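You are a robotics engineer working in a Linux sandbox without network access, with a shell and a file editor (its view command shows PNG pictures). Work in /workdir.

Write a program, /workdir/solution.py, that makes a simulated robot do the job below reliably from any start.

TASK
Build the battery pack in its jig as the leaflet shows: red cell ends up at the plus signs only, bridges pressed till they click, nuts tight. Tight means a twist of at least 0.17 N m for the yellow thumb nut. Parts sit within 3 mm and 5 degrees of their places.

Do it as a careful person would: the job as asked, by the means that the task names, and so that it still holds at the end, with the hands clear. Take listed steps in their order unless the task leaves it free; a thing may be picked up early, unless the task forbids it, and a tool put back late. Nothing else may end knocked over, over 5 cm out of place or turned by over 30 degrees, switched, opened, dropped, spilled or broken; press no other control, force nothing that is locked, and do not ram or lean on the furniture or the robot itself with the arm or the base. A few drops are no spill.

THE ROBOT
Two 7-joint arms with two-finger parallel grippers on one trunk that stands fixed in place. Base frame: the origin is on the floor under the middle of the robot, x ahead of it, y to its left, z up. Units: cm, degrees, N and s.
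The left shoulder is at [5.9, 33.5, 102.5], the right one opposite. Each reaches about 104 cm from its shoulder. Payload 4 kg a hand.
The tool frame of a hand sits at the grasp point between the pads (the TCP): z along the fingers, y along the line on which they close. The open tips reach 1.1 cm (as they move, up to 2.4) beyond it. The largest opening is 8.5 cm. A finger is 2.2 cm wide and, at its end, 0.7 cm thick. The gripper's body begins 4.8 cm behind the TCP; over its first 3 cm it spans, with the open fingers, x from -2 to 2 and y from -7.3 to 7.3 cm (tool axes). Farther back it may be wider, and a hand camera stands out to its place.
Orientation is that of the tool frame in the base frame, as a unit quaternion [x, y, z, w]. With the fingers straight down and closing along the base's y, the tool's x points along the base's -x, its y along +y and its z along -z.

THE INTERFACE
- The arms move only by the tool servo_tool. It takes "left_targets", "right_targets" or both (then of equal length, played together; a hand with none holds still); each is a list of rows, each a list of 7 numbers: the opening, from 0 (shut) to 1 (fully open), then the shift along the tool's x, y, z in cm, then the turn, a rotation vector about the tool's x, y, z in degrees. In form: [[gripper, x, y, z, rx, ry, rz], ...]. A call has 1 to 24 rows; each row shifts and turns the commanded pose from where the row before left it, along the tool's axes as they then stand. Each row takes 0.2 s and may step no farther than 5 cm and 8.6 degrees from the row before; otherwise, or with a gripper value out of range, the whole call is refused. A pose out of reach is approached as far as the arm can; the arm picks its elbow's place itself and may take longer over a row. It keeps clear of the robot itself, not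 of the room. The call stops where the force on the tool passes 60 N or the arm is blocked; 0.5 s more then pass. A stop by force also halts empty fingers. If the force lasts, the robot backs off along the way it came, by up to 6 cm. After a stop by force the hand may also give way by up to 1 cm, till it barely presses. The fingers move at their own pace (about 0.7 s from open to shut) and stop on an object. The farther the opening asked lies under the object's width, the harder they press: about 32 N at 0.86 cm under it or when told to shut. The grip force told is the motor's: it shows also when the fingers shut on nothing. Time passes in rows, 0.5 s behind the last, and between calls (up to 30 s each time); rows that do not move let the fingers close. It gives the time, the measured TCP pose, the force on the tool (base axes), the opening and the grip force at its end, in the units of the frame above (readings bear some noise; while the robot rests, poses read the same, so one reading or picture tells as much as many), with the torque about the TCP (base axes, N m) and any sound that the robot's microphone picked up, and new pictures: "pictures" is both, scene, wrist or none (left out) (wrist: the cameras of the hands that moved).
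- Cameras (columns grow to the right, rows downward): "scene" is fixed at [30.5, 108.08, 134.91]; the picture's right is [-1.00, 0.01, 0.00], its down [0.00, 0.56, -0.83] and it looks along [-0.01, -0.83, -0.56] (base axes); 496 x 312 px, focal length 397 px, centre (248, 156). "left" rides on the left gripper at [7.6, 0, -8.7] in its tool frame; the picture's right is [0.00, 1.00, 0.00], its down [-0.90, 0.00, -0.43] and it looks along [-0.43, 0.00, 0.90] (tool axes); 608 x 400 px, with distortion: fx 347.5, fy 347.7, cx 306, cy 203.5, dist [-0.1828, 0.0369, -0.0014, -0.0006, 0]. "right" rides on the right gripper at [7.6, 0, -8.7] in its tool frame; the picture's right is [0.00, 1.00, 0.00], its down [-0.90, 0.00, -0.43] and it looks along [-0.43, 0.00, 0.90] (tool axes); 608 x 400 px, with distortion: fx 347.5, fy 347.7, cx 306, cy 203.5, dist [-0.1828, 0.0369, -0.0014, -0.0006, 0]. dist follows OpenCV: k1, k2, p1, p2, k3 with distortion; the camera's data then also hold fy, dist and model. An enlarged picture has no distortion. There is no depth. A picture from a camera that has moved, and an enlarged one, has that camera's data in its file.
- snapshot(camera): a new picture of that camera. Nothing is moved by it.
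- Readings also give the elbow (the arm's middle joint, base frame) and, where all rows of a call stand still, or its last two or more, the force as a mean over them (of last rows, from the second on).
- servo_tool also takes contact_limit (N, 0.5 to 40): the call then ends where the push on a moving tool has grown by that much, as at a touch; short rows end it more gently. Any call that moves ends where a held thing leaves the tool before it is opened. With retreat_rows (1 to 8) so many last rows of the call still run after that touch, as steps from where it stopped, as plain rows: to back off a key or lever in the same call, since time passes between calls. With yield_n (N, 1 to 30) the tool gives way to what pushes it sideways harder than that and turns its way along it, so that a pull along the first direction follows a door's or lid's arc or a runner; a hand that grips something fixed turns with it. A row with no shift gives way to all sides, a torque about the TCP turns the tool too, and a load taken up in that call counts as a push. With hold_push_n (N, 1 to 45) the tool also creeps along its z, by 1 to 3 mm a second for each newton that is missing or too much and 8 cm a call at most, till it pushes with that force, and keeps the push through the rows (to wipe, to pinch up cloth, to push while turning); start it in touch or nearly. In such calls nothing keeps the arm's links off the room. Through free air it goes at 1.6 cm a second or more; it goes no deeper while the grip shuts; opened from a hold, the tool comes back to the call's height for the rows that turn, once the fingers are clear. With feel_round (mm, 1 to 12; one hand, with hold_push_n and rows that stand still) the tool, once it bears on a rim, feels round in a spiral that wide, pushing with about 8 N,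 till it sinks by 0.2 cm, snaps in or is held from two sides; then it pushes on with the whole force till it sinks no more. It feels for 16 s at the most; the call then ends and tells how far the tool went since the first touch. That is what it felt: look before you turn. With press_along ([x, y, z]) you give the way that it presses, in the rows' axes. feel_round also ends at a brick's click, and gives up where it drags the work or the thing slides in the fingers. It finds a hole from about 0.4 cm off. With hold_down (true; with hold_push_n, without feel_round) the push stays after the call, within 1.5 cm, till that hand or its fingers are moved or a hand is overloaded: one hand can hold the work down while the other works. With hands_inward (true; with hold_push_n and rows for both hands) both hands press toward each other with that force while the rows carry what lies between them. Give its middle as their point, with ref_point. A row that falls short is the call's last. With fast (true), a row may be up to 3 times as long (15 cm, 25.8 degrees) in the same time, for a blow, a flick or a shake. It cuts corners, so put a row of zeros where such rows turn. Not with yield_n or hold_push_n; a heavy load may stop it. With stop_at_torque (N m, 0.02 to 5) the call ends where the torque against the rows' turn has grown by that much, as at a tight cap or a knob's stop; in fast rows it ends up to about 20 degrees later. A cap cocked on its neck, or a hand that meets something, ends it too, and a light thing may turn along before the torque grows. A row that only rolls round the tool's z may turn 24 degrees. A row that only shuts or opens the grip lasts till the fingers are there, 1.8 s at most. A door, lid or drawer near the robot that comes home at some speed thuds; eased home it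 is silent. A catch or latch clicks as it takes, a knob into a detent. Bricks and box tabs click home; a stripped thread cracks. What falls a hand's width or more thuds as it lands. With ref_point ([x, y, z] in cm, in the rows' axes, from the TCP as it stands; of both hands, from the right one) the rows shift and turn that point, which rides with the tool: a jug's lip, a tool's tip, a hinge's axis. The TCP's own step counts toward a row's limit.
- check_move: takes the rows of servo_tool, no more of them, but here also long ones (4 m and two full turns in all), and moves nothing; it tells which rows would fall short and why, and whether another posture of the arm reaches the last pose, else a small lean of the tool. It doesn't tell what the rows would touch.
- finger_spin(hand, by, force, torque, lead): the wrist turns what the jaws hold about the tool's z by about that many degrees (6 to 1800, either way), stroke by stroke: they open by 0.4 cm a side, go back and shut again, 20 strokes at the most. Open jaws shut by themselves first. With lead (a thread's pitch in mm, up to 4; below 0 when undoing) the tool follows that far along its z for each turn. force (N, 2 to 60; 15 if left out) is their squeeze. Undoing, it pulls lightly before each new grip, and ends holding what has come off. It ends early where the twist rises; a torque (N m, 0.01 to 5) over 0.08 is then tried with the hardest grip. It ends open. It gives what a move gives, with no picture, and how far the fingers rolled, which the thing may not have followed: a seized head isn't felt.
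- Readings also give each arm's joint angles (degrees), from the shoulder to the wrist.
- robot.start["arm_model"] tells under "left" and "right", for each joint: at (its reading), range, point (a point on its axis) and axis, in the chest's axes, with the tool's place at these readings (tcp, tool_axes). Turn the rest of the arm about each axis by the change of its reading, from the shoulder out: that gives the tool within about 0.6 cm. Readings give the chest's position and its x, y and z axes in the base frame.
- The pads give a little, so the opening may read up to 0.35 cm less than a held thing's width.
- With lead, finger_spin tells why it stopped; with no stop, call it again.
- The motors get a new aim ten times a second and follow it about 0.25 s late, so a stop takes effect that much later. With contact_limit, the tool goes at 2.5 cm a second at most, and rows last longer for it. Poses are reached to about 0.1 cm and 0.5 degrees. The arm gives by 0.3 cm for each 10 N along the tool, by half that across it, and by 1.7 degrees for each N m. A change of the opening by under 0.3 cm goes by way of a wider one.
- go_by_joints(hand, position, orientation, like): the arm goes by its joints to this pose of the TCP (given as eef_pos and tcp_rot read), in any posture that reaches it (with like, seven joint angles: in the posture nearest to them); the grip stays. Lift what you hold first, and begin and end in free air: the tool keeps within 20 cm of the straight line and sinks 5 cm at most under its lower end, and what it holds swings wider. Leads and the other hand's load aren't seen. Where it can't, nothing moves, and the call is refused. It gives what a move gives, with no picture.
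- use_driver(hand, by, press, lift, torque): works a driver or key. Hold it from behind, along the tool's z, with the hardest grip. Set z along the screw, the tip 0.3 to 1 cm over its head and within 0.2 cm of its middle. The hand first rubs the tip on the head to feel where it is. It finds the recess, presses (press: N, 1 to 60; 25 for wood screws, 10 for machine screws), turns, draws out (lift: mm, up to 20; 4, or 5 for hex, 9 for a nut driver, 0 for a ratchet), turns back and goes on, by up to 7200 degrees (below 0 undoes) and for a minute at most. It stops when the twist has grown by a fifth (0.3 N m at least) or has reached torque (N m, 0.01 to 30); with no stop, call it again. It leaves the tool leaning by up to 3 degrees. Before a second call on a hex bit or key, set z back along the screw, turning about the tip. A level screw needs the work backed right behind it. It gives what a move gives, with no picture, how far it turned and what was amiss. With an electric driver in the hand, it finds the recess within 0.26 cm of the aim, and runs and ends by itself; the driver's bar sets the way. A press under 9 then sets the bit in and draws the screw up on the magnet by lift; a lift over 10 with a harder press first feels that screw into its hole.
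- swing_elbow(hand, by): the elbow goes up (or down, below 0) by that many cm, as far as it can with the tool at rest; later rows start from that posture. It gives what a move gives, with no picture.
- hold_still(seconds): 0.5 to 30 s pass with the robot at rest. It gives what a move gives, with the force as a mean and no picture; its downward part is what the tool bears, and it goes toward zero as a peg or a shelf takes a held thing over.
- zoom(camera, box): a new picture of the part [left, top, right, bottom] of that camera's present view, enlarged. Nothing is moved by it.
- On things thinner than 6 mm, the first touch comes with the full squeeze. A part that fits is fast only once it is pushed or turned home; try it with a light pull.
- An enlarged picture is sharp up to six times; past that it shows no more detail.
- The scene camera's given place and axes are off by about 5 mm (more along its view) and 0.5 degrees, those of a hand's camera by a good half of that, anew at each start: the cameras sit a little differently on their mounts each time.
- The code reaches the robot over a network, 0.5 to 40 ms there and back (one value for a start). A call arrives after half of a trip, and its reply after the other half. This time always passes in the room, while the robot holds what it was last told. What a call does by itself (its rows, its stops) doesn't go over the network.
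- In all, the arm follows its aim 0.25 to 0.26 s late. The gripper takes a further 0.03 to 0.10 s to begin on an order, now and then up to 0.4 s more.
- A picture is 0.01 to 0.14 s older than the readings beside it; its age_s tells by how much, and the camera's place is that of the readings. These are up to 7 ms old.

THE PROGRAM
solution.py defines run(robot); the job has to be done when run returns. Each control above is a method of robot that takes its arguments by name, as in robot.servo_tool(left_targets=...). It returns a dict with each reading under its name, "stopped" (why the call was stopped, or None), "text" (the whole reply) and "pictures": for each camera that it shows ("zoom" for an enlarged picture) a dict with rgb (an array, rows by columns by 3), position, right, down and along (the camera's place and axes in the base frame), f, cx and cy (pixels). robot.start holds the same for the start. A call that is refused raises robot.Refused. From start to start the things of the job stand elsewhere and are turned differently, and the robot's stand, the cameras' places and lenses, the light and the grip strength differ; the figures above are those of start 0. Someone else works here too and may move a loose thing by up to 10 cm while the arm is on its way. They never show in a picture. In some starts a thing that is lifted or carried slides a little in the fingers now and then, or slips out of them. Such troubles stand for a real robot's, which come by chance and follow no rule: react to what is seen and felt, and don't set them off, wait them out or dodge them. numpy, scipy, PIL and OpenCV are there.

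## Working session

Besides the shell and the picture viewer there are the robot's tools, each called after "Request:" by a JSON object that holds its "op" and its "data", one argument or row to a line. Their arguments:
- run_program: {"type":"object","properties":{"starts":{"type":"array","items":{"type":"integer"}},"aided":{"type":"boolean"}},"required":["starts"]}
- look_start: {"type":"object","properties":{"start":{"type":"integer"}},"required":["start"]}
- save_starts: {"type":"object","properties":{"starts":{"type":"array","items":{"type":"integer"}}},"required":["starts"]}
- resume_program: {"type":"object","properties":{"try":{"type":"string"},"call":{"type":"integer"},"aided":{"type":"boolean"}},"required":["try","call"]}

Start 0 reads:
t: 0.0
left_eef_pos: [34.24, 50.92, 102.35]
left_tcp_rot: [0.0, 1.0, 0.0, 0.0]
left_ft_force: [-0.2, 0.4, -0.9]
left_torque: [0.05, 0.02, 0.03]
left_finger_gap: 8.54
left_finger_force: 0.1
left_joint angles: [-11.1, 5.2, 23.7, 105.8, -2.2, 69.4, -144.5]
left_elbow: [10.08, 34.18, 144.32]
right_eef_pos: [37.6, 0.96, 102.14]
right_tcp_rot: [0.0, 1.0, 0.0, 0.0]
right_ft_force: [-0.3, 0.3, 0.7]
right_torque: [0.02, -0.03, 0.01]
right_finger_gap: 8.53
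right_finger_force: 0.2
right_joint angles: [46.9, 22.4, 0.0, 82.8, 0.0, 74.7, 133.1]
right_elbow: [17.37, -21.61, 141.38]
chest position: [-0.01, -0.0, 102.48]
chest axes: [[1.0, 0.0, 0.0], [0.0, 1.0, 0.0], [0.0, 0.0, 1.0]]
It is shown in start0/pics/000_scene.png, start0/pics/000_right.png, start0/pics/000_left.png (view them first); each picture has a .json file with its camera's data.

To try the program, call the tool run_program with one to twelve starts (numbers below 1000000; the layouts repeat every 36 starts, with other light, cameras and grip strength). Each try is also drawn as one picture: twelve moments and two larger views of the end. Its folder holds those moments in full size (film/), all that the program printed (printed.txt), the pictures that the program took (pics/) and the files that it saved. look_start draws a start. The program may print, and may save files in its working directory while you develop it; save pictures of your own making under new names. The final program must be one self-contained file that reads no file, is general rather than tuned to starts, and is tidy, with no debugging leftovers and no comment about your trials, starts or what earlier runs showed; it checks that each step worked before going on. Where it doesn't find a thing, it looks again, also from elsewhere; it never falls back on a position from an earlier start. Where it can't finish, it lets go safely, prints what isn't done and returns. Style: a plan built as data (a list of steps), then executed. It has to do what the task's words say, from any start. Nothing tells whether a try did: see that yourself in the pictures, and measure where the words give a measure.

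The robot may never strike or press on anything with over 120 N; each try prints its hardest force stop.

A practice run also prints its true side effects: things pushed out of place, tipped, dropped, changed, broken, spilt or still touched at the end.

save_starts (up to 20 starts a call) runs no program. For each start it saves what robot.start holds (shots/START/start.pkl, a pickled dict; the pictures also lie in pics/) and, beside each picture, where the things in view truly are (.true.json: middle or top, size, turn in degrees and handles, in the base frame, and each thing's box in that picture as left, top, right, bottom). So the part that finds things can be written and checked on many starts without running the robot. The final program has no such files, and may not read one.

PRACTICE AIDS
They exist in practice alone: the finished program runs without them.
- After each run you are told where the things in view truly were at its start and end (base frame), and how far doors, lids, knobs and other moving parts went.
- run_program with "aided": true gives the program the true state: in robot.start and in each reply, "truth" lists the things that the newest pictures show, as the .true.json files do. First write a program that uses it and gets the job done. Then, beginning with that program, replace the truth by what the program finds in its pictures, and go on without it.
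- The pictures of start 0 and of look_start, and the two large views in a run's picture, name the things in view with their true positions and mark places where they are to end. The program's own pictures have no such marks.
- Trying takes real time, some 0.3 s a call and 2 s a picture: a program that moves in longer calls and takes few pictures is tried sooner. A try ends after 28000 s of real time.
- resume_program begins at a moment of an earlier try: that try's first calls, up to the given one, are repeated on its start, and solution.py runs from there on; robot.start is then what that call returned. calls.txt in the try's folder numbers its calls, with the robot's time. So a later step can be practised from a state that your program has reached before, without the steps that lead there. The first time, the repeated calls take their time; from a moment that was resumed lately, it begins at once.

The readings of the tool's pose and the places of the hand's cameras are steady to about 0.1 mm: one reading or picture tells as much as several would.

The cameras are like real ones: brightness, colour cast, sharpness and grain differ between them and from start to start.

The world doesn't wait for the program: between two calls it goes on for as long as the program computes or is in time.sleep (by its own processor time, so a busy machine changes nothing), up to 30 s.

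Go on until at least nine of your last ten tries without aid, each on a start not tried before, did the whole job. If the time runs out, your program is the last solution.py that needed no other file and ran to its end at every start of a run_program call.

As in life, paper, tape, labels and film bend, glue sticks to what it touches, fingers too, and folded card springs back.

```bash
cd /workdir; ls -laR . | head -50; cat start0/pics/*.json; nproc; free -g; python3 -c "import cv2, scipy, numpy; print(cv2.__version__, scipy.__version__, numpy.__version__)"
```

```text
.:
total 16
drwxr-xr-x  4 agent agent 4096 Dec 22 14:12 .
drwxr-xr-x 22 root  root  4096 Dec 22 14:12 ..
drwxr-xr-x  2 agent agent 4096 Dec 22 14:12 pics
drwxr-xr-x  3 agent agent 4096 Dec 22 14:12 start0

./pics:
total 8
drwxr-xr-x 2 agent agent 4096 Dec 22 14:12 .
drwxr-xr-x 4 agent agent 4096 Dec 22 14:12 ..

./start0:
total 12
drwxr-xr-x 3 agent agent 4096 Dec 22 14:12 .
drwxr-xr-x 4 agent agent 4096 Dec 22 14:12 ..
drwxr-xr-x 2 agent agent 4096 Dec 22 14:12 pics

./start0/pics:
total 788
drwxr-xr-x 2 agent agent   4096 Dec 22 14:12 .
drwxr-xr-x 3 agent agent   4096 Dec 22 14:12 ..
-rw-r--r-- 1 agent agent    266 Jan  1  1970 000_left.json
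-rw-r--r-- 1 agent agent 302644 Jan  1  1970 000_left.png
-rw-r--r-- 1 agent agent    271 Jan  1  1970 000_right.json
-rw-r--r-- 1 agent agent 258142 Jan  1  1970 000_right.png
-rw-r--r-- 1 agent agent    191 Jan  1  1970 000_scene.json
-rw-r--r-- 1 agent agent 219551 Jan  1  1970 000_scene.png
{"position": [26.6, 50.9, 111.13], "right": [0.0005, 1.0, 0.001], "down": [0.9028, -0.0009, 0.43], "along": [0.43, 0.0006, -0.9028], "f": 347.5, "cx": 306.0, "cy": 203.5, "fy": 347.7, "dist": [-0.1828, 0.0369, -0.0014, -0.0006, 0], "model": "radial", "age_s": 0.033}{"position": [30.01, 0.98, 110.83], "right": [0.0008, 1.0, 0.001], "down": [0.9028, -0.0011, 0.4301], "along": [0.4301, 0.0006, -0.9028], "f": 347.5, "cx": 306.0, "cy": 203.5, "fy": 347.7, "dist": [-0.1828, 0.0369, -0.0014, -0.0006, 0], "model": "radial", "age_s": 0.054}{"position": [30.5, 108.08, 134.91], "right": [-1.0, 0.0064, 0.0], "down": [0.0036, 0.561, -0.8278], "along": [-0.0053, -0.8278, -0.561], "f": 397.1, "cx": 248.0, "cy": 156.0, "age_s": 0.056}2
               total        used        free      shared  buff/cache   available
Mem:               3           0           3           0           0           3
Swap:              0           0           0
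4.12.0 1.16.1 2.3.5
```

View /workdir/start0/pics/000_scene.png

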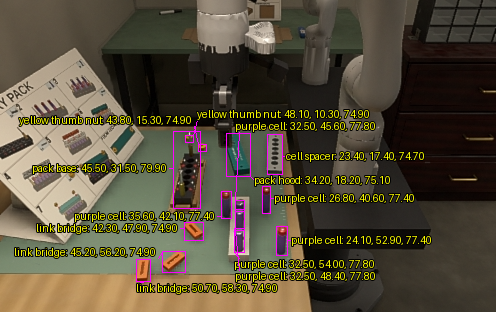

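View /workdir/start0/pics/000_right.png

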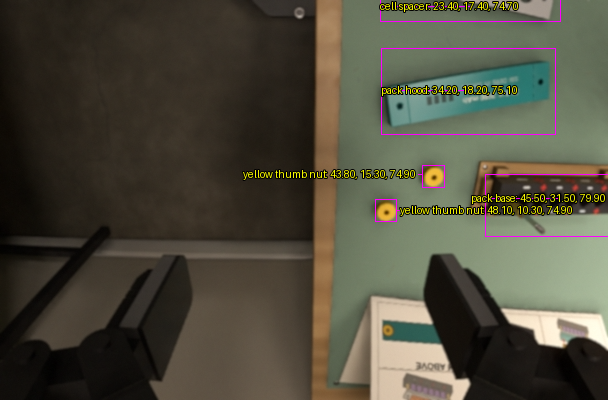

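View /workdir/start0/pics/000_left.png

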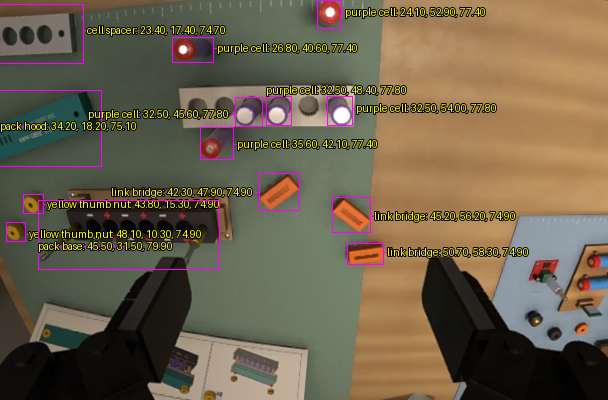

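Request:
{"op": "save_starts", "data": {
  "starts": [0,1,2,3,4,5,6,7,8,9,10,11,12,13,14,15,16,17]
}}

```text
shots/0: start.pkl, pics/000_scene.true.json, pics/000_right.true.json, pics/000_left.true.json
shots/1: start.pkl, pics/000_scene.true.json, pics/000_right.true.json, pics/000_left.true.json
shots/2: start.pkl, pics/000_scene.true.json, pics/000_right.true.json, pics/000_left.true.json
shots/3: start.pkl, pics/000_scene.true.json, pics/000_right.true.json, pics/000_left.true.json
shots/4: start.pkl, pics/000_scene.true.json, pics/000_right.true.json, pics/000_left.true.json
shots/5: start.pkl, pics/000_scene.true.json, pics/000_right.true.json, pics/000_left.true.json
shots/6: start.pkl, pics/000_scene.true.json, pics/000_right.true.json, pics/000_left.true.json
shots/7: start.pkl, pics/000_scene.true.json, pics/000_right.true.json, pics/000_left.true.json
shots/8: start.pkl, pics/000_scene.true.json, pics/000_right.true.json, pics/000_left.true.json
shots/9: start.pkl, pics/000_scene.true.json, pics/000_right.true.json, pics/000_left.true.json
shots/10: start.pkl, pics/000_scene.true.json, pics/000_right.true.json, pics/000_left.true.json
shots/11: start.pkl, pics/000_scene.true.json, pics/000_right.true.json, pics/000_left.true.json
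shots/12: start.pkl, pics/000_scene.true.json, pics/000_right.true.json, pics/000_left.true.json
shots/13: start.pkl, pics/000_scene.true.json, pics/000_right.true.json, pics/000_left.true.json
shots/14: start.pkl, pics/000_scene.true.json, pics/000_right.true.json, pics/000_left.true.json
shots/15: start.pkl, pics/000_scene.true.json, pics/000_right.true.json, pics/000_left.true.json
shots/16: start.pkl, pics/000_scene.true.json, pics/000_right.true.json, pics/000_left.true.json
shots/17: start.pkl, pics/000_scene.true.json, pics/000_right.true.json, pics/000_left.true.json
```

```bash
cd /workdir; ls -R shots | head -40; cat shots/0/pics/*.true.json 2>/dev/null | head -c 8000
```

```text
shots:
0
1
10
11
12
13
14
15
16
17
2
3
4
5
6
7
8
9

shots/0:
pics
start.pkl

shots/0/pics:
000_left.json
000_left.png
000_left.true.json
000_right.json
000_right.png
000_right.true.json
000_scene.json
000_scene.png
000_scene.true.json

shots/1:
pics
start.pkl

shots/1/pics:
{"time_s": 0.0, "things": [{"name": "purple cell", "centre": [24.1, 52.9, 77.4], "size": [1.8, 1.8, 6.5], "yaw": 81.0, "tilt": 0, "foot_top_z": [74.2, 80.7], "box": [317, 0, 341, 28]}, {"name": "purple cell", "centre": [32.5, 54.0, 77.8], "size": [1.8, 1.8, 6.5], "yaw": -90.0, "tilt": 180, "foot_top_z": [74.6, 81.1], "box": [327, 96, 352, 125]}, {"name": "purple cell", "centre": [26.8, 40.6, 77.4], "size": [1.8, 1.8, 6.5], "yaw": 17.0, "tilt": 0, "foot_top_z": [74.2, 80.7], "box": [172, 37, 213, 62]}, {"name": "purple cell", "centre": [32.5, 48.4, 77.8], "size": [1.8, 1.8, 6.5], "yaw": -90.0, "tilt": 180, "foot_top_z": [74.6, 81.1], "box": [266, 96, 291, 125]}, {"name": "purple cell", "centre": [35.6, 42.1, 77.4], "size": [1.8, 1.8, 6.5], "yaw": -64.0, "tilt": 0, "foot_top_z": [74.2, 80.7], "box": [200, 127, 233,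 159]}, {"name": "purple cell", "centre": [32.5, 45.6, 77.8], "size": [1.8, 1.8, 6.5], "yaw": -90.0, "tilt": 180, "foot_top_z": [74.6, 81.1], "box": [235, 97, 262, 126]}, {"name": "cell spacer", "centre": [23.4, 17.4, 74.7], "size": [18.0, 4.0, 1.0], "yaw": 86.0, "tilt": 0, "foot_top_z": [74.2, 75.2], "box": [-13, 4, 83, 63]}, {"name": "pack hood", "centre": [34.2, 18.2, 75.1], "size": [18.0, 4.0, 1.8], "yaw": -78.0, "tilt": 0, "foot_top_z": [74.2, 76.0], "box": [-20, 90, 101, 166]}, {"name": "link bridge", "centre": [42.3, 47.9, 74.9], "size": [4.3, 2.0, 1.5], "yaw": -52.0, "tilt": 0, "foot_top_z": [74.2, 75.7], "box": [259, 173, 299, 210]}, {"name": "link bridge", "centre": [45.2, 56.2, 74.9], "size": [4.3, 2.0, 1.5], "yaw": 50.0, "tilt": 0, "foot_top_z": [74.2, 75.7], "box": [332, 197, 370, 232]}, {"name": "link bridge", "centre": [50.7, 58.3, 74.9], "size": [4.3, 2.0, 1.5], "yaw": 95.0, "tilt": 5, "foot_top_z": [74.0, 75.8], "box": [347, 243, 383, 264]}, {"name": "yellow thumb nut", "centre": [43.8, 15.3, 74.9], "size": [2.3, 2.3, 1.4], "yaw": 175.0, "tilt": 0, "foot_top_z": [74.2, 75.6], "box": [23, 194, 43, 213]}, {"name": "yellow thumb nut", "centre": [48.1, 10.3, 74.9], "size": [2.3, 2.3, 1.4], "yaw": 61.0, "tilt": 0, "foot_top_z": [74.2, 75.6], "box": [6, 222, 25, 241]}, {"name": "pack base", "centre": [45.5, 31.5, 79.9], "size": [18.0, 4.0, 10.3], "yaw": -90.0, "tilt": 0, "foot_top_z": [74.8, 85.1], "box": [38, 200, 219, 269]}]}{"time_s": 0.0, "things": [{"name": "purple cell", "centre": [24.1, 52.9, 77.4], "size": [1.8, 1.8, 6.5], "yaw": 81.0, "tilt": 0, "foot_top_z": [74.2, 80.7]}, {"name": "purple cell", "centre": [32.5, 54.0, 77.8], "size": [1.8, 1.8, 6.5], "yaw": -90.0, "tilt": 180, "foot_top_z": [74.6, 81.1]}, {"name": "purple cell", "centre": [26.8, 40.6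, 77.4], "size": [1.8, 1.8, 6.5], "yaw": 17.0, "tilt": 0, "foot_top_z": [74.2, 80.7]}, {"name": "purple cell", "centre": [32.5, 48.4, 77.8], "size": [1.8, 1.8, 6.5], "yaw": -90.0, "tilt": 180, "foot_top_z": [74.6, 81.1]}, {"name": "purple cell", "centre": [35.6, 42.1, 77.4], "size": [1.8, 1.8, 6.5], "yaw": -64.0, "tilt": 0, "foot_top_z": [74.2, 80.7]}, {"name": "purple cell", "centre": [32.5, 45.6, 77.8], "size": [1.8, 1.8, 6.5], "yaw": -90.0, "tilt": 180, "foot_top_z": [74.6, 81.1]}, {"name": "cell spacer", "centre": [23.4, 17.4, 74.7], "size": [18.0, 4.0, 1.0], "yaw": 86.0, "tilt": 0, "foot_top_z": [74.2, 75.2], "box": [380, -30, 560, 21]}, {"name": "pack hood", "centre": [34.2, 18.2, 75.1], "size": [18.0, 4.0, 1.8], "yaw": -78.0, "tilt": 0, "foot_top_z": [74.2, 76.0], "box": [381, 48, 555, 134]}, {"name": "link bridge", "centre": [42.3, 47.9, 74.9], "size": [4.3, 2.0, 1.5], "yaw": -52.0, "tilt": 0, "foot_top_z": [74.2, 75.7]}, {"name": "link bridge", "centre": [45.2, 56.2, 74.9], "size": [4.3, 2.0, 1.5], "yaw": 50.0, "tilt": 0, "foot_top_z": [74.2, 75.7]}, {"name": "link bridge", "centre": [50.7, 58.3, 74.9], "size": [4.3, 2.0, 1.5], "yaw": 95.0, "tilt": 5, "foot_top_z": [74.0, 75.8]}, {"name": "yellow thumb nut", "centre": [43.8, 15.3, 74.9], "size": [2.3, 2.3, 1.4], "yaw": 175.0, "tilt": 0, "foot_top_z": [74.2, 75.6], "box": [422, 165, 444, 187]}, {"name": "yellow thumb nut", "centre": [48.1, 10.3, 74.9], "size": [2.3, 2.3, 1.4], "yaw": 61.0, "tilt": 0, "foot_top_z": [74.2, 75.6], "box": [375, 199, 396, 221]}, {"name": "pack base", "centre": [45.5, 31.5, 79.9], "size": [18.0, 4.0, 10.3], "yaw": -90.0, "tilt": 0, "foot_top_z": [74.8, 85.1], "box": [485, 174, 631, 236]}]}{"time_s": 0.0, "things": [{"name": "purple cell", "centre": [24.1, 52.9, 77.4], "size": [1.8, 1.8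, 6.5], "yaw": 81.0, "tilt": 0, "foot_top_z": [74.2, 80.7], "box": [276, 226, 287, 255]}, {"name": "purple cell", "centre": [32.5, 54.0, 77.8], "size": [1.8, 1.8, 6.5], "yaw": -90.0, "tilt": 180, "foot_top_z": [74.6, 81.1], "box": [234, 228, 244, 252]}, {"name": "purple cell", "centre": [26.8, 40.6, 77.4], "size": [1.8, 1.8, 6.5], "yaw": 17.0, "tilt": 0, "foot_top_z": [74.2, 80.7], "box": [262, 186, 270, 213]}, {"name": "purple cell", "centre": [32.5, 48.4, 77.8], "size": [1.8, 1.8, 6.5], "yaw": -90.0, "tilt": 180, "foot_top_z": [74.6, 81.1], "box": [235, 209, 244, 230]}, {"name": "purple cell", "centre": [35.6, 42.1, 77.4], "size": [1.8, 1.8, 6.5], "yaw": -64.0, "tilt": 0, "foot_top_z": [74.2, 80.7], "box": [221, 191, 231, 218]}, {"name": "purple cell", "centre": [32.5, 45.6, 77.8], "size": [1.8, 1.8, 6.5], "yaw": -90.0, "tilt": 180, "foot_top_z": [74.6, 81.1], "box": [235, 200, 244, 211]}, {"name": "cell spacer", "centre": [23.4, 17.4, 74.7], "size": [18.0, 4.0, 1.0], "yaw": 86.0, "tilt": 0, "foot_top_z": [74.2, 75.2], "box": [267, 134, 282, 174]}, {"name": "pack hood", "centre": [34.2, 18.2, 75.1], "size": [18.0, 4.0, 1.8], "yaw": -78.0, "tilt": 0, "foot_top_z": [74.2, 76.0], "box": [226, 133, 250, 176]}, {"name": "link bridge", "centre": [42.3, 47.9, 74.9], "size": [4.3, 2.0, 1.5], "yaw": -52.0, "tilt": 0, "foot_top_z": [74.2, 75.7], "box": [184, 222, 203, 240]}, {"name": "link bridge", "centre": [45.2, 56.2, 74.9], "size": [4.3, 2.0, 1.5], "yaw": 50.0, "tilt": 0, "foot_top_z": [74.2, 75.7], "box": [162, 251, 185, 272]}, {"name": "link bridge", "centre": [50.7, 58.3, 74.9], "size": [4.3, 2.0, 1.5], "yaw": 95.0, "tilt": 5, "foot_top_z": [74.0, 75.8], "box": [136, 259, 150, 281]}, {"name": "yellow thumb nut", "centre": [43.8, 15.3, 74.9], "size": [2.3, 2.3, 1.4], "yaw":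 175.0, "tilt": 0, "foot_top_z": [74.2, 75.6], "box": [198, 144, 206, 151]}, {"name": "yellow thumb nut", "centre": [48.1, 10.3, 74.9], "size": [2.3, 2.3, 1.4], "yaw": 61.0, "tilt": 0, "foot_top_z": [74.2, 75.6], "box": [185, 135, 193, 142]}, {"name": "pack base", "centre": [45.5, 31.5, 79.9], "size": [18.0, 4.0, 10.3], "yaw": -90.0, "tilt": 0, "foot_top_z": [74.8, 85.1], "box": [173, 131, 200, 208]}]}
```

Request:
{"op": "save_starts", "data": {
  "starts": [18,19,20,21,22,23,24,25,26,27,28,29,30,31,32,33,34,35]
}}

```text
shots/18: start.pkl, pics/000_scene.true.json, pics/000_right.true.json, pics/000_left.true.json
shots/19: start.pkl, pics/000_scene.true.json, pics/000_right.true.json, pics/000_left.true.json
shots/20: start.pkl, pics/000_scene.true.json, pics/000_right.true.json, pics/000_left.true.json
shots/21: start.pkl, pics/000_scene.true.json, pics/000_right.true.json, pics/000_left.true.json
shots/22: start.pkl, pics/000_scene.true.json, pics/000_right.true.json, pics/000_left.true.json
shots/23: start.pkl, pics/000_scene.true.json, pics/000_right.true.json, pics/000_left.true.json
shots/24: start.pkl, pics/000_scene.true.json, pics/000_right.true.json, pics/000_left.true.json
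shots/25: start.pkl, pics/000_scene.true.json, pics/000_right.true.json, pics/000_left.true.json
shots/26: start.pkl, pics/000_scene.true.json, pics/000_right.true.json, pics/000_left.true.json
shots/27: start.pkl, pics/000_scene.true.json, pics/000_right.true.json, pics/000_left.true.json
shots/28: start.pkl, pics/000_scene.true.json, pics/000_right.true.json, pics/000_left.true.json
shots/29: start.pkl, pics/000_scene.true.json, pics/000_right.true.json, pics/000_left.true.json
shots/30: start.pkl, pics/000_scene.true.json, pics/000_right.true.json, pics/000_left.true.json
shots/31: start.pkl, pics/000_scene.true.json, pics/000_right.true.json, pics/000_left.true.json
shots/32: start.pkl, pics/000_scene.true.json, pics/000_right.true.json, pics/000_left.true.json
shots/33: start.pkl, pics/000_scene.true.json, pics/000_right.true.json, pics/000_left.true.json
shots/34: start.pkl, pics/000_scene.true.json, pics/000_right.true.json, pics/000_left.true.json
shots/35: start.pkl, pics/000_scene.true.json, pics/000_right.true.json, pics/000_left.true.json
```

```bash
cd /workdir; cat > summ.py <<'E'
import json,pickle,sys,numpy as np
for s in range(36):
    d=pickle.load(open(f'shots/{s}/start.pkl','rb'))
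    t=json.load(open(f'shots/{s}/pics/000_scene.true.json'))['things']
    names={}
    for c in ['scene','left','right']:
        for x in json.load(open(f'shots/{s}/pics/000_{c}.true.json'))['things']:
            names[(x['name'],tuple(x['centre']))]=x
    print('start',s,'L',d['left_eef_pos'],'R',d['right_eef_pos'],'chest',d['chest position'],'scene',np.round(d['pictures']['scene']['position'],0).tolist())
    by={}
    for (n,c),x in names.items(): by.setdefault(n,[]).append(x)
    for n in by:
        print('   ',n,by[n][0]['size'],' '.join(f"({x['centre'][0]:.0f},{x['centre'][1]:.0f},{x['centre'][2]:.1f};{x['yaw']:.0f},{x['tilt']})" for x in by[n]))
E
python3 summ.py | head -64; python3 -c "
import pickle
d=pickle.load(open('/workdir/shots/0/start.pkl','rb'))
print(d.keys()); print(d['arm_model']); print(d['text']); print({k:(v if k!='rgb' else v.shape) for k,v in d['pictures']['left'].items()})"
```

```text
start 0 L [34.24, 50.92, 102.35] R [37.6, 0.96, 102.14] chest [-0.01, -0.0, 102.48] scene [30.0, 108.0, 135.0]
    purple cell [1.8, 1.8, 6.5] (24,53,77.4;81,0) (32,54,77.8;-90,180) (27,41,77.4;17,0) (32,48,77.8;-90,180) (36,42,77.4;-64,0) (32,46,77.8;-90,180)
    cell spacer [18.0, 4.0, 1.0] (23,17,74.7;86,0)
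    pack hood [18.0, 4.0, 1.8] (34,18,75.1;-78,0)
    link bridge [4.3, 2.0, 1.5] (42,48,74.9;-52,0) (45,56,74.9;50,0) (51,58,74.9;95,5)
    yellow thumb nut [2.3, 2.3, 1.4] (44,15,74.9;175,0) (48,10,74.9;61,0)
    pack base [18.0, 4.0, 10.3] (46,32,79.9;-90,0)
start 1 L [40.84, 21.08, 108.56] R [48.85, -23.81, 102.83] chest [-0.01, 0.02, 102.46] scene [3.0, -29.0, 151.0]
    purple cell [1.8, 1.8, 6.5] (62,21,77.4;24,0) (72,19,77.8;-135,180) (58,16,77.4;-57,0) (68,15,77.8;-135,180) (62,0,77.4;47,0) (66,13,77.8;-135,180)
    cell spacer [18.0, 4.0, 1.0] (39,-6,74.7;-129,0)
    pack hood [18.0, 4.0, 1.8] (52,1,75.1;-52,0)
    link bridge [4.3, 2.0, 1.5] (81,7,74.9;-32,0) (78,12,74.9;-121,0) (91,11,74.7;33,0)
    yellow thumb nut [2.3, 2.3, 1.4] (51,-17,74.9;2,0) (56,-21,74.9;-139,0)
    pack base [18.0, 4.0, 10.3] (65,-6,79.9;-135,0)
    leaflet [42.0, 19.3, 26.5] (80,-20,87.5;-128,0)
start 2 L [42.73, 16.97, 109.04] R [52.54, -34.27, 101.85] chest [0.0, 0.02, 102.48] scene [19.0, 95.0, 163.0]
    purple cell [1.8, 1.8, 6.5] (32,19,77.2;147,0) (38,9,77.8;-90,180) (46,3,77.4;-17,0) (38,3,77.8;-90,180) (38,-5,77.8;-90,0) (38,1,77.8;-90,180)
    cell spacer [18.0, 4.0, 1.0] (37,-19,74.7;-2,0)
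    pack hood [18.0, 4.0, 1.8] (54,-27,75.1;-178,0)
    link bridge [4.3, 2.0, 1.5] (46,16,74.7;-105,0) (58,-5,74.9;-84,0) (60,9,74.9;-23,0)
    yellow thumb nut [2.3, 2.3, 1.4] (50,-36,74.9;-4,0) (59,-14,74.9;118,0)
    pack base [18.0, 4.0, 10.3] (50,-14,79.9;-90,0)
    leaflet [42.0, 19.3, 26.5] (79,-14,87.5;-101,0)
    amplifier board [4.0, 3.4, 6.1] (60,40,77.3;-90,0)
start 3 L [50.06, 21.11, 104.99] R [43.36, -15.26, 105.64] chest [0.01, 0.01, 102.48] scene [71.0, 72.0, 141.0]
    purple cell [1.8, 1.8, 6.5] (66,10,77.4;-109,0) (68,22,77.8;-135,180) (58,22,77.4;-133,0) (64,18,77.8;-135,180) (50,14,77.4;-66,0) (62,16,77.8;-135,180)
    cell spacer [18.0, 4.0, 1.0] (44,2,74.7;-133,0)
    pack hood [18.0, 4.0, 1.8] (44,-7,75.1;-135,0)
    link bridge [4.3, 2.0, 1.5] (82,20,74.7;-29,0) (73,19,74.9;56,0) (76,-4,74.9;139,0)
    yellow thumb nut [2.3, 2.3, 1.4] (50,-15,74.9;112,0) (54,-23,74.9;-148,0)
    pack base [18.0, 4.0, 10.3] (62,-3,79.9;-135,0)
start 4 L [41.8, 19.19, 107.84] R [52.44, -14.22, 99.8] chest [0.02, -0.0, 102.47] scene [-8.0, -25.0, 138.0]
    purple cell [1.8, 1.8, 6.5] (72,26,77.2;-43,0) (72,19,77.8;-135,180) (63,23,77.4;-100,0) (68,15,77.8;-135,180) (61,16,77.4;146,0) (66,13,77.8;-135,180)
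    cell spacer [18.0, 4.0, 1.0] (40,-3,74.7;-134,0)
    pack hood [18.0, 4.0, 1.8] (52,-2,75.1;-140,0)
    link bridge [4.3, 2.0, 1.5] (90,16,74.7;112,0) (81,16,74.9;-130,5) (81,-4,74.9;0,0)
    yellow thumb nut [2.3, 2.3, 1.4] (47,-14,74.9;1,0) (51,-27,74.9;-21,0)
    pack base [18.0, 4.0, 10.3] (65,-6,79.9;-135,0)
    leaflet [42.0, 19.3, 26.5] (79,-28,87.5;-137,0)
start 5 L [48.75, 24.03, 106.52] R [51.32, -17.84, 103.48] chest [-0.01, -0.01, 102.45] scene [79.0, 83.0, 185.0]
    purple cell [1.8, 1.8, 6.5] (69,6,77.4;131,0) (72,19,77.8;-135,180) (59,-0,77.4;-35,0) (68,15,77.8;-135,180) (60,15,77.4;-68,0) (66,13,77.8;-135,180)
    cell spacer [18.0, 4.0, 1.0] (49,2,74.7;71,0)
    pack hood [18.0, 4.0, 1.8] (46,-20,75.1;-43,0)
    link bridge [4.3, 2.0, 1.5] (82,11,74.9;-120,0) (78,-6,74.9;67,0) (98,2,74.8;-144,3)
    yellow thumb nut [2.3, 2.3, 1.4] (52,-15,74.9;37,0) (56,-20,74.9;21,0)
    pack base [18.0, 4.0, 10.3] (65,-6,79.9;-135,0)
    leaflet [42.0, 19.3, 26.5] (84,-22,87.5;-131,0)
start 6 L [50.16, 20.92, 105.34] R [43.13, -15.93, 107.51] chest [0.01, 0.01, 102.47] scene [73.0, 76.0, 184.0]
    purple cell [1.8, 1.8, 6.5] (61,6,77.4;-98,0) (65,19,77.8;-135,180) (58,4,77.4;-77,0) (61,15,77.8;-135,180) (42,10,77.4;83,0) (59,13,77.8;-135,180)
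    cell spacer [18.0, 4.0, 1.0] (38,-4,74.7;42,0)
    pack hood [18.0, 4.0, 1.8] (43,-12,75.1;-128,0)
    link bridge [4.3, 2.0, 1.5] (77,14,74.9;-84,5) (74,0,74.9;174,0) (85,-2,74.9;124,0)
    yellow thumb nut [2.3, 2.3, 1.4] (60,-16,74.9;77,0) (57,-22,74.9;-62,0)
    pack base [18.0, 4.0, 10.3] (58,-6,79.9;-135,0)
    leaflet [42.0, 19.3, 26.5] (75,-29,87.5;-135,0)
start 7 L [46.91, 27.42, 105.19] R [43.87, -13.79, 109.66] chest [-0.01, 0.0, 102.48] scene [20.0, 130.0, 181.0]
    purple cell [1.8, 1.8, 6.5] (41,20,77.4;85,0) (48,19,77.8;-90,180) (51,-2,77.4;-149,0) (48,13,77.8;-90,180) (43,-0,77.4;-144,0) (48,11,77.8;-90,180)
    cell spacer [18.0, 4.0, 1.0] (42,-20,74.7;-95,0)
    pack hood [18.0, 4.0, 1.8] (59,-26,75.1;8,0)
    link bridge [4.3, 2.0, 1.5] (60,17,74.9;177,0) (68,23,74.9;20,0) (64,11,74.9;-131,0)
    yellow thumb nut [2.3, 2.3, 1.4] (59,-17,74.9;-80,0) (66,-17,74.9;84,0)
    pack base [18.0, 4.0, 10.3] (60,-4,79.9;-90,0)
    amplifier board [4.0, 3.4, 6.1] (70,50,77.3;-90,0)
start 8 L [44.52, 11.5, 108.84] R [50.12, -21.03, 105.93] chest [0.02, 0.01, 102.48] scene [87.0, 59.0, 151.0]
dict_keys(['stopped', 'text', 't', 'left_eef_pos', 'left_tcp_rot', 'left_ft_force', 'left_torque', 'left_finger_gap', 'left_finger_force', 'left_joint angles', 'left_elbow', 'right_eef_pos', 'right_tcp_rot', 'right_ft_force', 'right_torque', 'right_finger_gap', 'right_finger_force', 'right_joint angles', 'right_elbow', 'chest position', 'chest axes', 'pictures', 'arm_model'])
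{'left': {'at': [-11.12, 5.24, 23.7, 105.77, -2.24, 69.45, -144.48], 'range': [[-175.0, 175.0], [-126.0, 126.0], [-175.0, 175.0], [2.0, 145.0], [-175.0, 175.0], [-117.0, 117.0], [-175.0, 175.0]], 'point': [[6.0, 33.0, -12.84], [5.9, 33.53, 0.0], [7.66, 34.52, 20.95], [9.91, 34.37, 41.88], [26.15, 45.19, 34.54], [34.24, 50.93, 30.82], [34.24, 50.92, 14.07]], 'axis': [[0.0, 0.0, -1.0], [-0.1929, 0.9812, 0.0], [0.0896, 0.0176, 0.9958], [-0.5694, 0.8213, 0.0367], [0.7621, 0.544, -0.3511], [-0.581, 0.8139, 0.0001], [-0.0001, 0.0, -1.0]], 'slides': [False, False, False, False, False, False, False], 'tcp': [34.24, 50.92, -0.13], 'tool_axes': [[-1.0, -0.0001, 0.0001], [-0.0001, 1.0, 0.0], [-0.0001, 0.0, -1.0]]}, 'right': {'at': [46.92, 22.45, 0.04, 82.83, -0.02, 74.72, 133.12], 'range': [[-175.0, 175.0], [-126.0, 126.0], [-175.0, 175.0], [2.0, 145.0], [-175.0, 175.0], [-117.0, 117.0], [-175.0, 175.0]], 'point': [[6.0, -33.0, -12.84], [6.39, -33.37, 0.0], [12.35, -27.94, 19.44], [17.37, -21.63, 38.89], [30.65, -6.52, 33.4], [37.62, 0.95, 30.61], [37.61, 0.96, 13.86]], 'axis': [[0.0, 0.0, 1.0], [-0.7304, 0.683, 0.0], [-0.2608, -0.2789, -0.9242], [-0.73, 0.6835, -0.0003], [-0.6594, -0.7041, 0.2634], [-0.7299, 0.6836, 0.0], [0.0, -0.0001, 1.0]], 'slides': [False, False, False, False, False, False, False], 'tcp': [37.61, 0.97, -0.34], 'tool_axes': [[-1.0, 0.0, 0.0], [0.0, 1.0, 0.0001], [0.0, 0.0001, -1.0]]}}
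t: 0.0
left_eef_pos: [34.24, 50.92, 102.35]
left_tcp_rot: [0.0, 1.0, 0.0, 0.0]
left_ft_force: [-0.2, 0.4, -0.9]
left_torque: [0.05, 0.02, 0.03]
left_finger_gap: 8.54
left_finger_force: 0.1
left_joint angles: [-11.1, 5.2, 23.7, 105.8, -2.2, 69.4, -144.5]
left_elbow: [10.08, 34.18, 144.32]
right_eef_pos: [37.6, 0.96, 102.14]
right_tcp_rot: [0.0, 1.0, 0.0, 0.0]
right_ft_force: [-0.3, 0.3, 0.7]
right_torque: [0.02, -0.03, 0.01]
right_finger_gap: 8.53
right_finger_force: 0.2
right_joint angles: [46.9, 22.4, 0.0, 82.8, 0.0, 74.7, 133.1]
right_elbow: [17.37, -21.61, 141.38]
chest position: [-0.01, -0.0, 102.48]
chest axes: [[1.0, 0.0, 0.0], [0.0, 1.0, 0.0], [0.0, 0.0, 1.0]]
{'position': array([ 26.6 ,  50.9 , 111.13]), 'right': array([5.e-04, 1.e+00, 1.e-03]), 'down': array([ 9.028e-01, -9.000e-04,  4.300e-01]), 'along': array([ 4.300e-01,  6.000e-04, -9.028e-01]), 'f': 347.5, 'cx': 306.0, 'cy': 203.5, 'fy': 347.7, 'dist': array([-0.1828,  0.0369, -0.0014, -0.0006,  0.    ]), 'model': 'radial', 'age_s': 0.033, 'rgb': (400, 608, 3)}Traceback (most recent call last):
  File "/workdir/summ.py", line 13, in <module>
    print('   ',n,by[n][0]['size'],' '.join(f"({x['centre'][0]:.0f},{x['centre'][1]:.0f},{x['centre'][2]:.1f};{x['yaw']:.0f},{x['tilt']})" for x in by[n]))
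    ~~~~~^^^^^^^^^^^^^^^^^^^^^^^^^^^^^^^^^^^^^^^^^^^^^^^^^^^^^^^^^^^^^^^^^^^^^^^^^^^^^^^^^^^^^^^^^^^^^^^^^^^^^^^^^^^^^^^^^^^^^^^^^^^^^^^^^^^^^^^^^^^^^^^^^^
BrokenPipeError: [Errno 32] Broken pipe
```

```bash
cd /workdir; cat > summ2.py <<'E'
import json,pickle,sys,numpy as np
import matplotlib
E
python3 summ2.py; cat > summ2.py <<'E'
import json,pickle,sys,numpy as np, cv2
W=np.full((6*270,6*300,3),255,np.uint8)
cols={'purple cell':(160,0,160),'cell spacer':(128,128,128),'pack hood':(160,160,0),'link bridge':(0,120,255),'yellow thumb nut':(0,200,220),'pack base':(0,0,0),'leaflet':(255,0,0)}
for s in range(36):
    d=pickle.load(open(f'shots/{s}/start.pkl','rb'))
    names={}
    for c in ['scene','left','right']:
        for x in json.load(open(f'shots/{s}/pics/000_{c}.true.json'))['things']:
            names[(x['name'],tuple(x['centre']))]=x
    ox,oy=(s%6)*300,(s//6)*270
    def P(x,y): return (int(ox+150-(y-5)*2.3),int(oy+265-x*2.3))
    cv2.rectangle(W,(ox,oy),(ox+299,oy+269),(200,200,200))
    cv2.putText(W,str(s),(ox+5,oy+20),0,0.6,(0,0,0),2)
    for y in(33.5,-33.5): cv2.circle(W,P(5.9,y),4,(0,0,255),-1)
    cv2.drawMarker(W,P(*d['left_eef_pos'][:2]),(0,150,0));cv2.drawMarker(W,P(*d['right_eef_pos'][:2]),(0,150,0))
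    for x in names.values():
        a=np.radians(x['yaw']);u=np.array([np.cos(a),np.sin(a)]);v=np.array([-u[1],u[0]]);c=np.array(x['centre'][:2])
        pts=[P(*(c+i*u*x['size'][0]/2+j*v*x['size'][1]/2)) for i,j in((1,1),(1,-1),(-1,-1),(-1,1))]
        col=cols.get(x['name'],(0,255,0))
        if x['name']=='purple cell' and x['tilt']<90: col=(0,0,255)
        cv2.polylines(W,[np.array(pts)],True,col,2)
    b=[x for x in names.values() if x['name']=='pack base']
    cells=[x for x in names.values() if x['name']=='purple cell']
    print(s,b[0]['centre'] if b else None,b[0]['yaw'] if b else None,[(x['centre'][2],x['tilt']) for x in cells],[(x['centre'][2],x['tilt']) for x in names.values() if x['name']=='link bridge'],sorted(set(n for n,_ in names)-set(cols)), [n for n in cols if n not in [m for m,_ in names]])
cv2.imwrite('layouts.png',W)
E
python3 summ2.py
```

```text
0 [45.5, 31.5, 79.9] -90.0 [(77.4, 0), (77.8, 180), (77.4, 0), (77.8, 180), (77.4, 0), (77.8, 180)] [(74.9, 0), (74.9, 0), (74.9, 5)] [] ['leaflet']
1 [65.1, -6.4, 79.9] -135.0 [(77.4, 0), (77.8, 180), (77.4, 0), (77.8, 180), (77.4, 0), (77.8, 180)] [(74.9, 0), (74.9, 0), (74.7, 0)] [] []
2 [50.5, -13.5, 79.9] -90.0 [(77.2, 0), (77.8, 180), (77.4, 0), (77.8, 180), (77.8, 0), (77.8, 180)] [(74.7, 0), (74.9, 0), (74.9, 0)] ['amplifier board'] []
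3 [61.5, -2.8, 79.9] -135.0 [(77.4, 0), (77.8, 180), (77.4, 0), (77.8, 180), (77.4, 0), (77.8, 180)] [(74.7, 0), (74.9, 0), (74.9, 0)] [] ['leaflet']
4 [65.1, -6.4, 79.9] -135.0 [(77.2, 0), (77.8, 180), (77.4, 0), (77.8, 180), (77.4, 0), (77.8, 180)] [(74.7, 0), (74.9, 5), (74.9, 0)] [] []
5 [65.1, -6.4, 79.9] -135.0 [(77.4, 0), (77.8, 180), (77.4, 0), (77.8, 180), (77.4, 0), (77.8, 180)] [(74.9, 0), (74.9, 0), (74.8, 3)] [] []
6 [58.0, -6.4, 79.9] -135.0 [(77.4, 0), (77.8, 180), (77.4, 0), (77.8, 180), (77.4, 0), (77.8, 180)] [(74.9, 5), (74.9, 0), (74.9, 0)] [] []
7 [60.5, -3.5, 79.9] -90.0 [(77.4, 0), (77.8, 180), (77.4, 0), (77.8, 180), (77.4, 0), (77.8, 180)] [(74.9, 0), (74.9, 0), (74.9, 0)] ['amplifier board'] ['leaflet']
8 [68.6, -9.9, 79.9] -135.0 [(77.4, 0), (77.8, 180), (77.4, 0), (77.8, 180), (77.4, 0), (77.8, 180)] [(74.9, 0), (74.9, 0), (74.9, 9)] [] []
9 [45.5, 31.5, 79.9] -90.0 [(77.4, 0), (77.8, 180), (77.4, 0), (77.8, 180), (77.4, 0), (77.8, 180)] [(74.9, 4), (74.7, 0), (74.9, 0)] ['amplifier board'] []
10 [45.5, 31.5, 79.9] -90.0 [(77.4, 0), (77.8, 180), (77.4, 0), (77.8, 180), (77.4, 0), (77.8, 180)] [(74.9, 0), (74.9, 0), (74.9, 0)] ['amplifier board', 'dome tweeter'] ['leaflet']
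11 [50.5, -3.5, 79.9] -90.0 [(77.4, 0), (77.8, 180), (77.4, 0), (77.8, 180), (77.4, 0), (77.8, 180)] [(74.9, 0), (74.9, 0), (74.9, 0)] ['amplifier board'] []
12 [61.5, -2.8, 79.9] -135.0 [(77.4, 0), (77.8, 180), (77.4, 0), (77.8, 180), (77.4, 0), (77.8, 180)] [(74.9, 0), (74.9, 0), (74.9, 0)] [] []
13 [61.5, -2.8, 79.9] -135.0 [(77.4, 0), (77.8, 180), (77.4, 0), (77.8, 180), (77.4, 0), (77.8, 180)] [(74.9, 0), (74.9, 0), (74.9, 0)] [] []
14 [58.0, -13.4, 79.9] -135.0 [(77.4, 0), (77.8, 180), (77.4, 0), (77.8, 180), (77.4, 0), (77.8, 180)] [(74.9, 0), (74.9, 0), (74.9, 0)] [] []
15 [50.5, -13.5, 79.9] -90.0 [(77.2, 0), (77.8, 180), (77.4, 0), (77.8, 180), (77.4, 0), (77.8, 180)] [(74.9, 0), (74.9, 0), (74.7, 0)] [] []
16 [61.5, -2.8, 79.9] -135.0 [(77.4, 0), (77.8, 180), (77.4, 0), (77.8, 180), (77.4, 0), (77.8, 180)] [(74.9, 0), (74.9, 0), (74.7, 0)] [] []
17 [61.5, -2.8, 79.9] -135.0 [(77.4, 0), (77.8, 180), (77.4, 0), (77.8, 180), (77.4, 0), (77.8, 180)] [(74.9, 0), (74.9, 0), (74.9, 0)] [] ['leaflet']
18 [65.1, 0.7, 79.9] -135.0 [(77.4, 0), (77.8, 180), (77.4, 0), (77.8, 180), (77.4, 0), (77.8, 180)] [(74.9, 0), (74.9, 0), (74.7, 0)] [] ['leaflet']
19 [61.5, -2.8, 79.9] -135.0 [(77.4, 0), (77.8, 180), (77.4, 0), (77.8, 180), (77.4, 0), (77.8, 180)] [(74.9, 5), (74.9, 0), (74.9, 0)] [] []
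20 [61.5, -2.8, 79.9] -135.0 [(77.4, 0), (77.8, 180), (77.4, 0), (77.8, 180), (77.4, 0), (77.8, 180)] [(74.9, 0), (74.9, 0), (74.9, 0)] [] []
21 [65.1, 0.7, 79.9] -135.0 [(77.4, 0), (77.8, 180), (77.4, 0), (77.8, 180), (77.4, 0), (77.8, 180)] [(74.9, 0), (74.9, 0), (74.9, 0)] [] []
22 [61.5, -2.8, 79.9] -135.0 [(77.4, 0), (77.8, 180), (77.4, 0), (77.8, 180), (77.4, 0), (77.8, 180)] [(74.9, 0), (74.9, 0), (74.7, 0)] [] []
23 [61.5, -2.8, 79.9] -135.0 [(77.4, 0), (77.8, 180), (77.4, 0), (77.8, 180), (77.4, 0), (77.8, 180)] [(74.7, 0), (74.9, 0), (74.9, 0)] [] ['leaflet']
24 [61.5, -2.8, 79.9] -135.0 [(77.2, 0), (77.8, 180), (77.4, 0), (77.8, 180), (77.4, 0), (77.8, 180)] [(74.9, 0), (74.9, 0), (74.9, 0)] [] []
25 [68.6, 4.2, 79.9] -135.0 [(77.4, 0), (77.8, 180), (77.4, 0), (77.8, 180), (77.4, 0), (77.8, 180)] [(74.9, 0), (74.7, 0), (74.9, 0)] [] ['leaflet']
26 [50.5, -3.5, 79.9] -90.0 [(77.4, 0), (77.8, 180), (77.4, 0), (77.8, 180), (77.4, 0), (77.8, 180)] [(74.8, 7), (74.9, 0), (74.9, 0)] ['amplifier board'] []
27 [50.5, -3.5, 79.9] -90.0 [(77.2, 0), (77.8, 180), (77.4, 0), (77.8, 180), (77.4, 0), (77.8, 180)] [(74.9, 0), (74.9, 0), (74.9, 5)] ['amplifier board'] []
28 [61.5, -2.8, 79.9] -135.0 [(77.2, 0), (77.8, 180), (77.4, 0), (77.8, 180), (77.4, 0), (77.8, 180)] [(74.9, 0), (74.9, 0), (74.9, 0)] [] []
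29 [61.5, -9.9, 79.9] -135.0 [(77.2, 0), (77.8, 180), (77.4, 0), (77.8, 180), (77.4, 0), (77.8, 180)] [(74.9, 0), (74.9, 5), (74.7, 0)] [] []
30 [61.5, -2.8, 79.9] -135.0 [(77.4, 0), (77.8, 180), (77.4, 0), (77.8, 180), (77.4, 0), (77.8, 180)] [(74.8, 8), (74.9, 0), (74.9, 0)] [] []
31 [65.1, 0.7, 79.9] -135.0 [(77.2, 0), (77.8, 180), (77.4, 0), (77.8, 180), (77.4, 0), (77.8, 180)] [(74.9, 0), (74.7, 0), (74.9, 0)] [] []
32 [65.1, 0.7, 79.9] -135.0 [(77.4, 0), (77.8, 180), (77.4, 0), (77.8, 180), (77.4, 0), (77.8, 180)] [(74.9, 0), (74.9, 0), (74.9, 0)] [] ['leaflet']
33 [61.5, -2.8, 79.9] -135.0 [(77.4, 0), (77.8, 180), (77.4, 0), (77.8, 180), (77.4, 0), (77.8, 180)] [(74.9, 0), (74.9, 0), (74.9, 5)] [] ['leaflet']
34 [58.0, -6.4, 79.9] -135.0 [(77.8, 0), (77.8, 180), (77.4, 0), (77.8, 180), (77.4, 0), (77.8, 180)] [(74.9, 0), (74.7, 0), (74.9, 0)] [] []
35 [61.5, -2.8, 79.9] -135.0 [(77.4, 0), (77.8, 180), (77.4, 0), (77.8, 180), (77.4, 0), (77.8, 180)] [(74.9, 0), (74.9, 0), (74.9, 0)] [] []Traceback (most recent call last):
  File "/workdir/summ2.py", line 2, in <module>
    import matplotlib
ModuleNotFoundError: No module named 'matplotlib'
```

View /workdir/layouts.png

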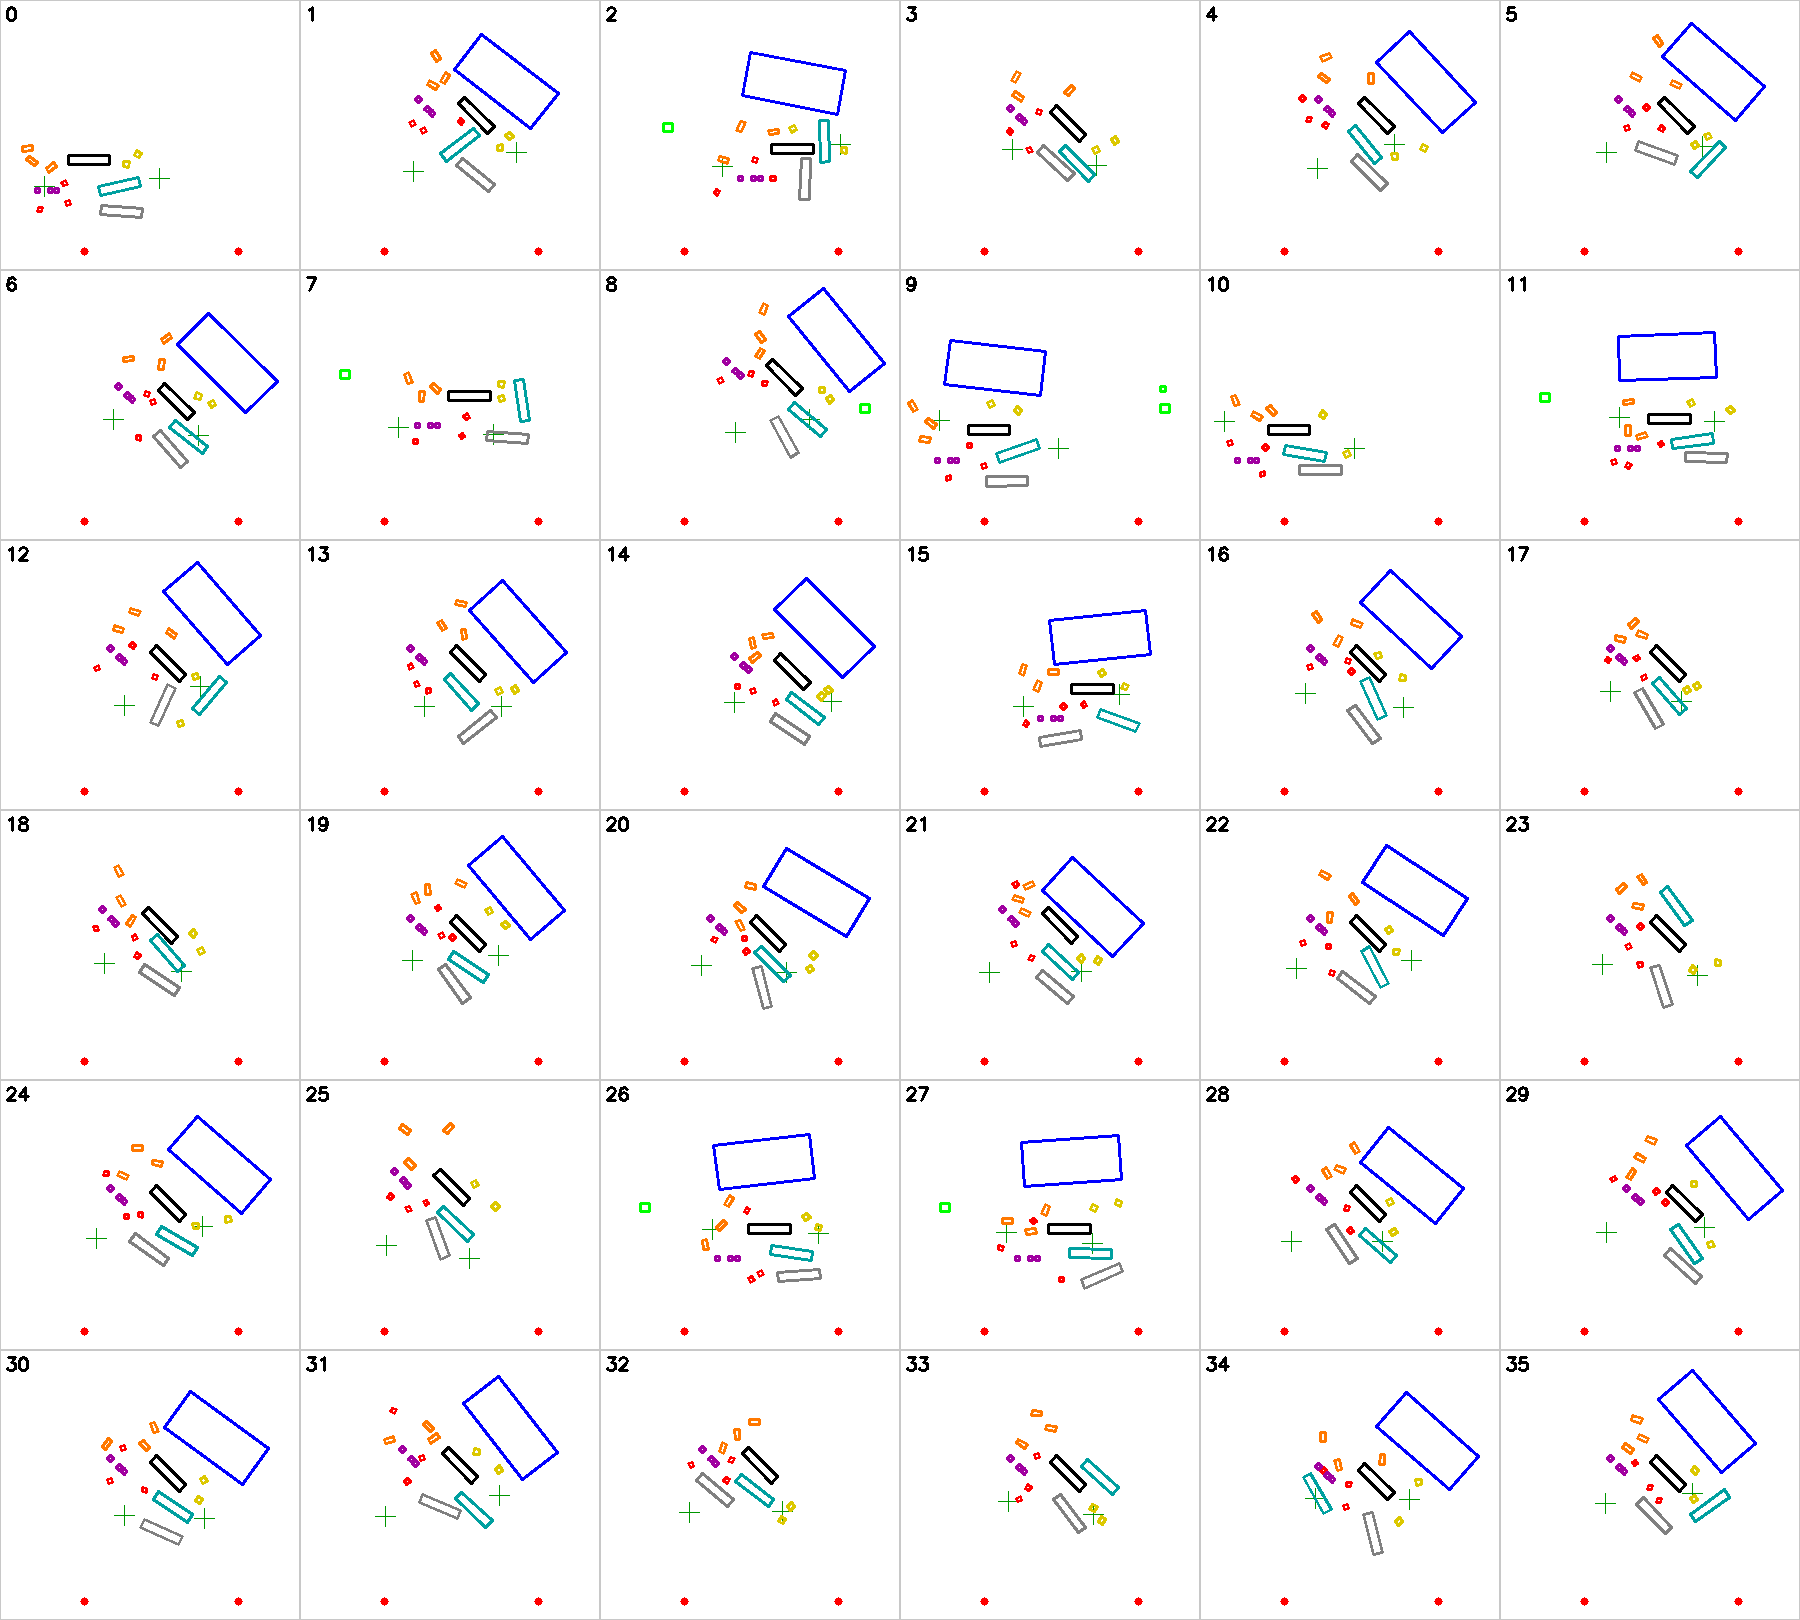

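```bash
cd /workdir; cat > sheet.py <<'E'
import pickle,numpy as np,cv2,sys
def sheet(cam,ss,nc,out,sc=1):
    ims=[]
    for s in ss:
        d=pickle.load(open(f'shots/{s}/start.pkl','rb'))
        im=d['pictures'][cam]['rgb'][:,:,::-1].copy()
        cv2.putText(im,str(s),(5,20),0,0.7,(0,255,255),2)
        ims.append(cv2.resize(im,None,fx=sc,fy=sc,interpolation=cv2.INTER_AREA))
    cv2.imwrite(out,np.vstack([np.hstack(ims[i:i+nc]) for i in range(0,len(ims),nc)]))
sheet('scene',range(1,17),4,'sheet_scene.png')
sheet('left',range(1,13),3,'sheet_left.png')
E
python3 sheet.py
```

```text
(no output)
```

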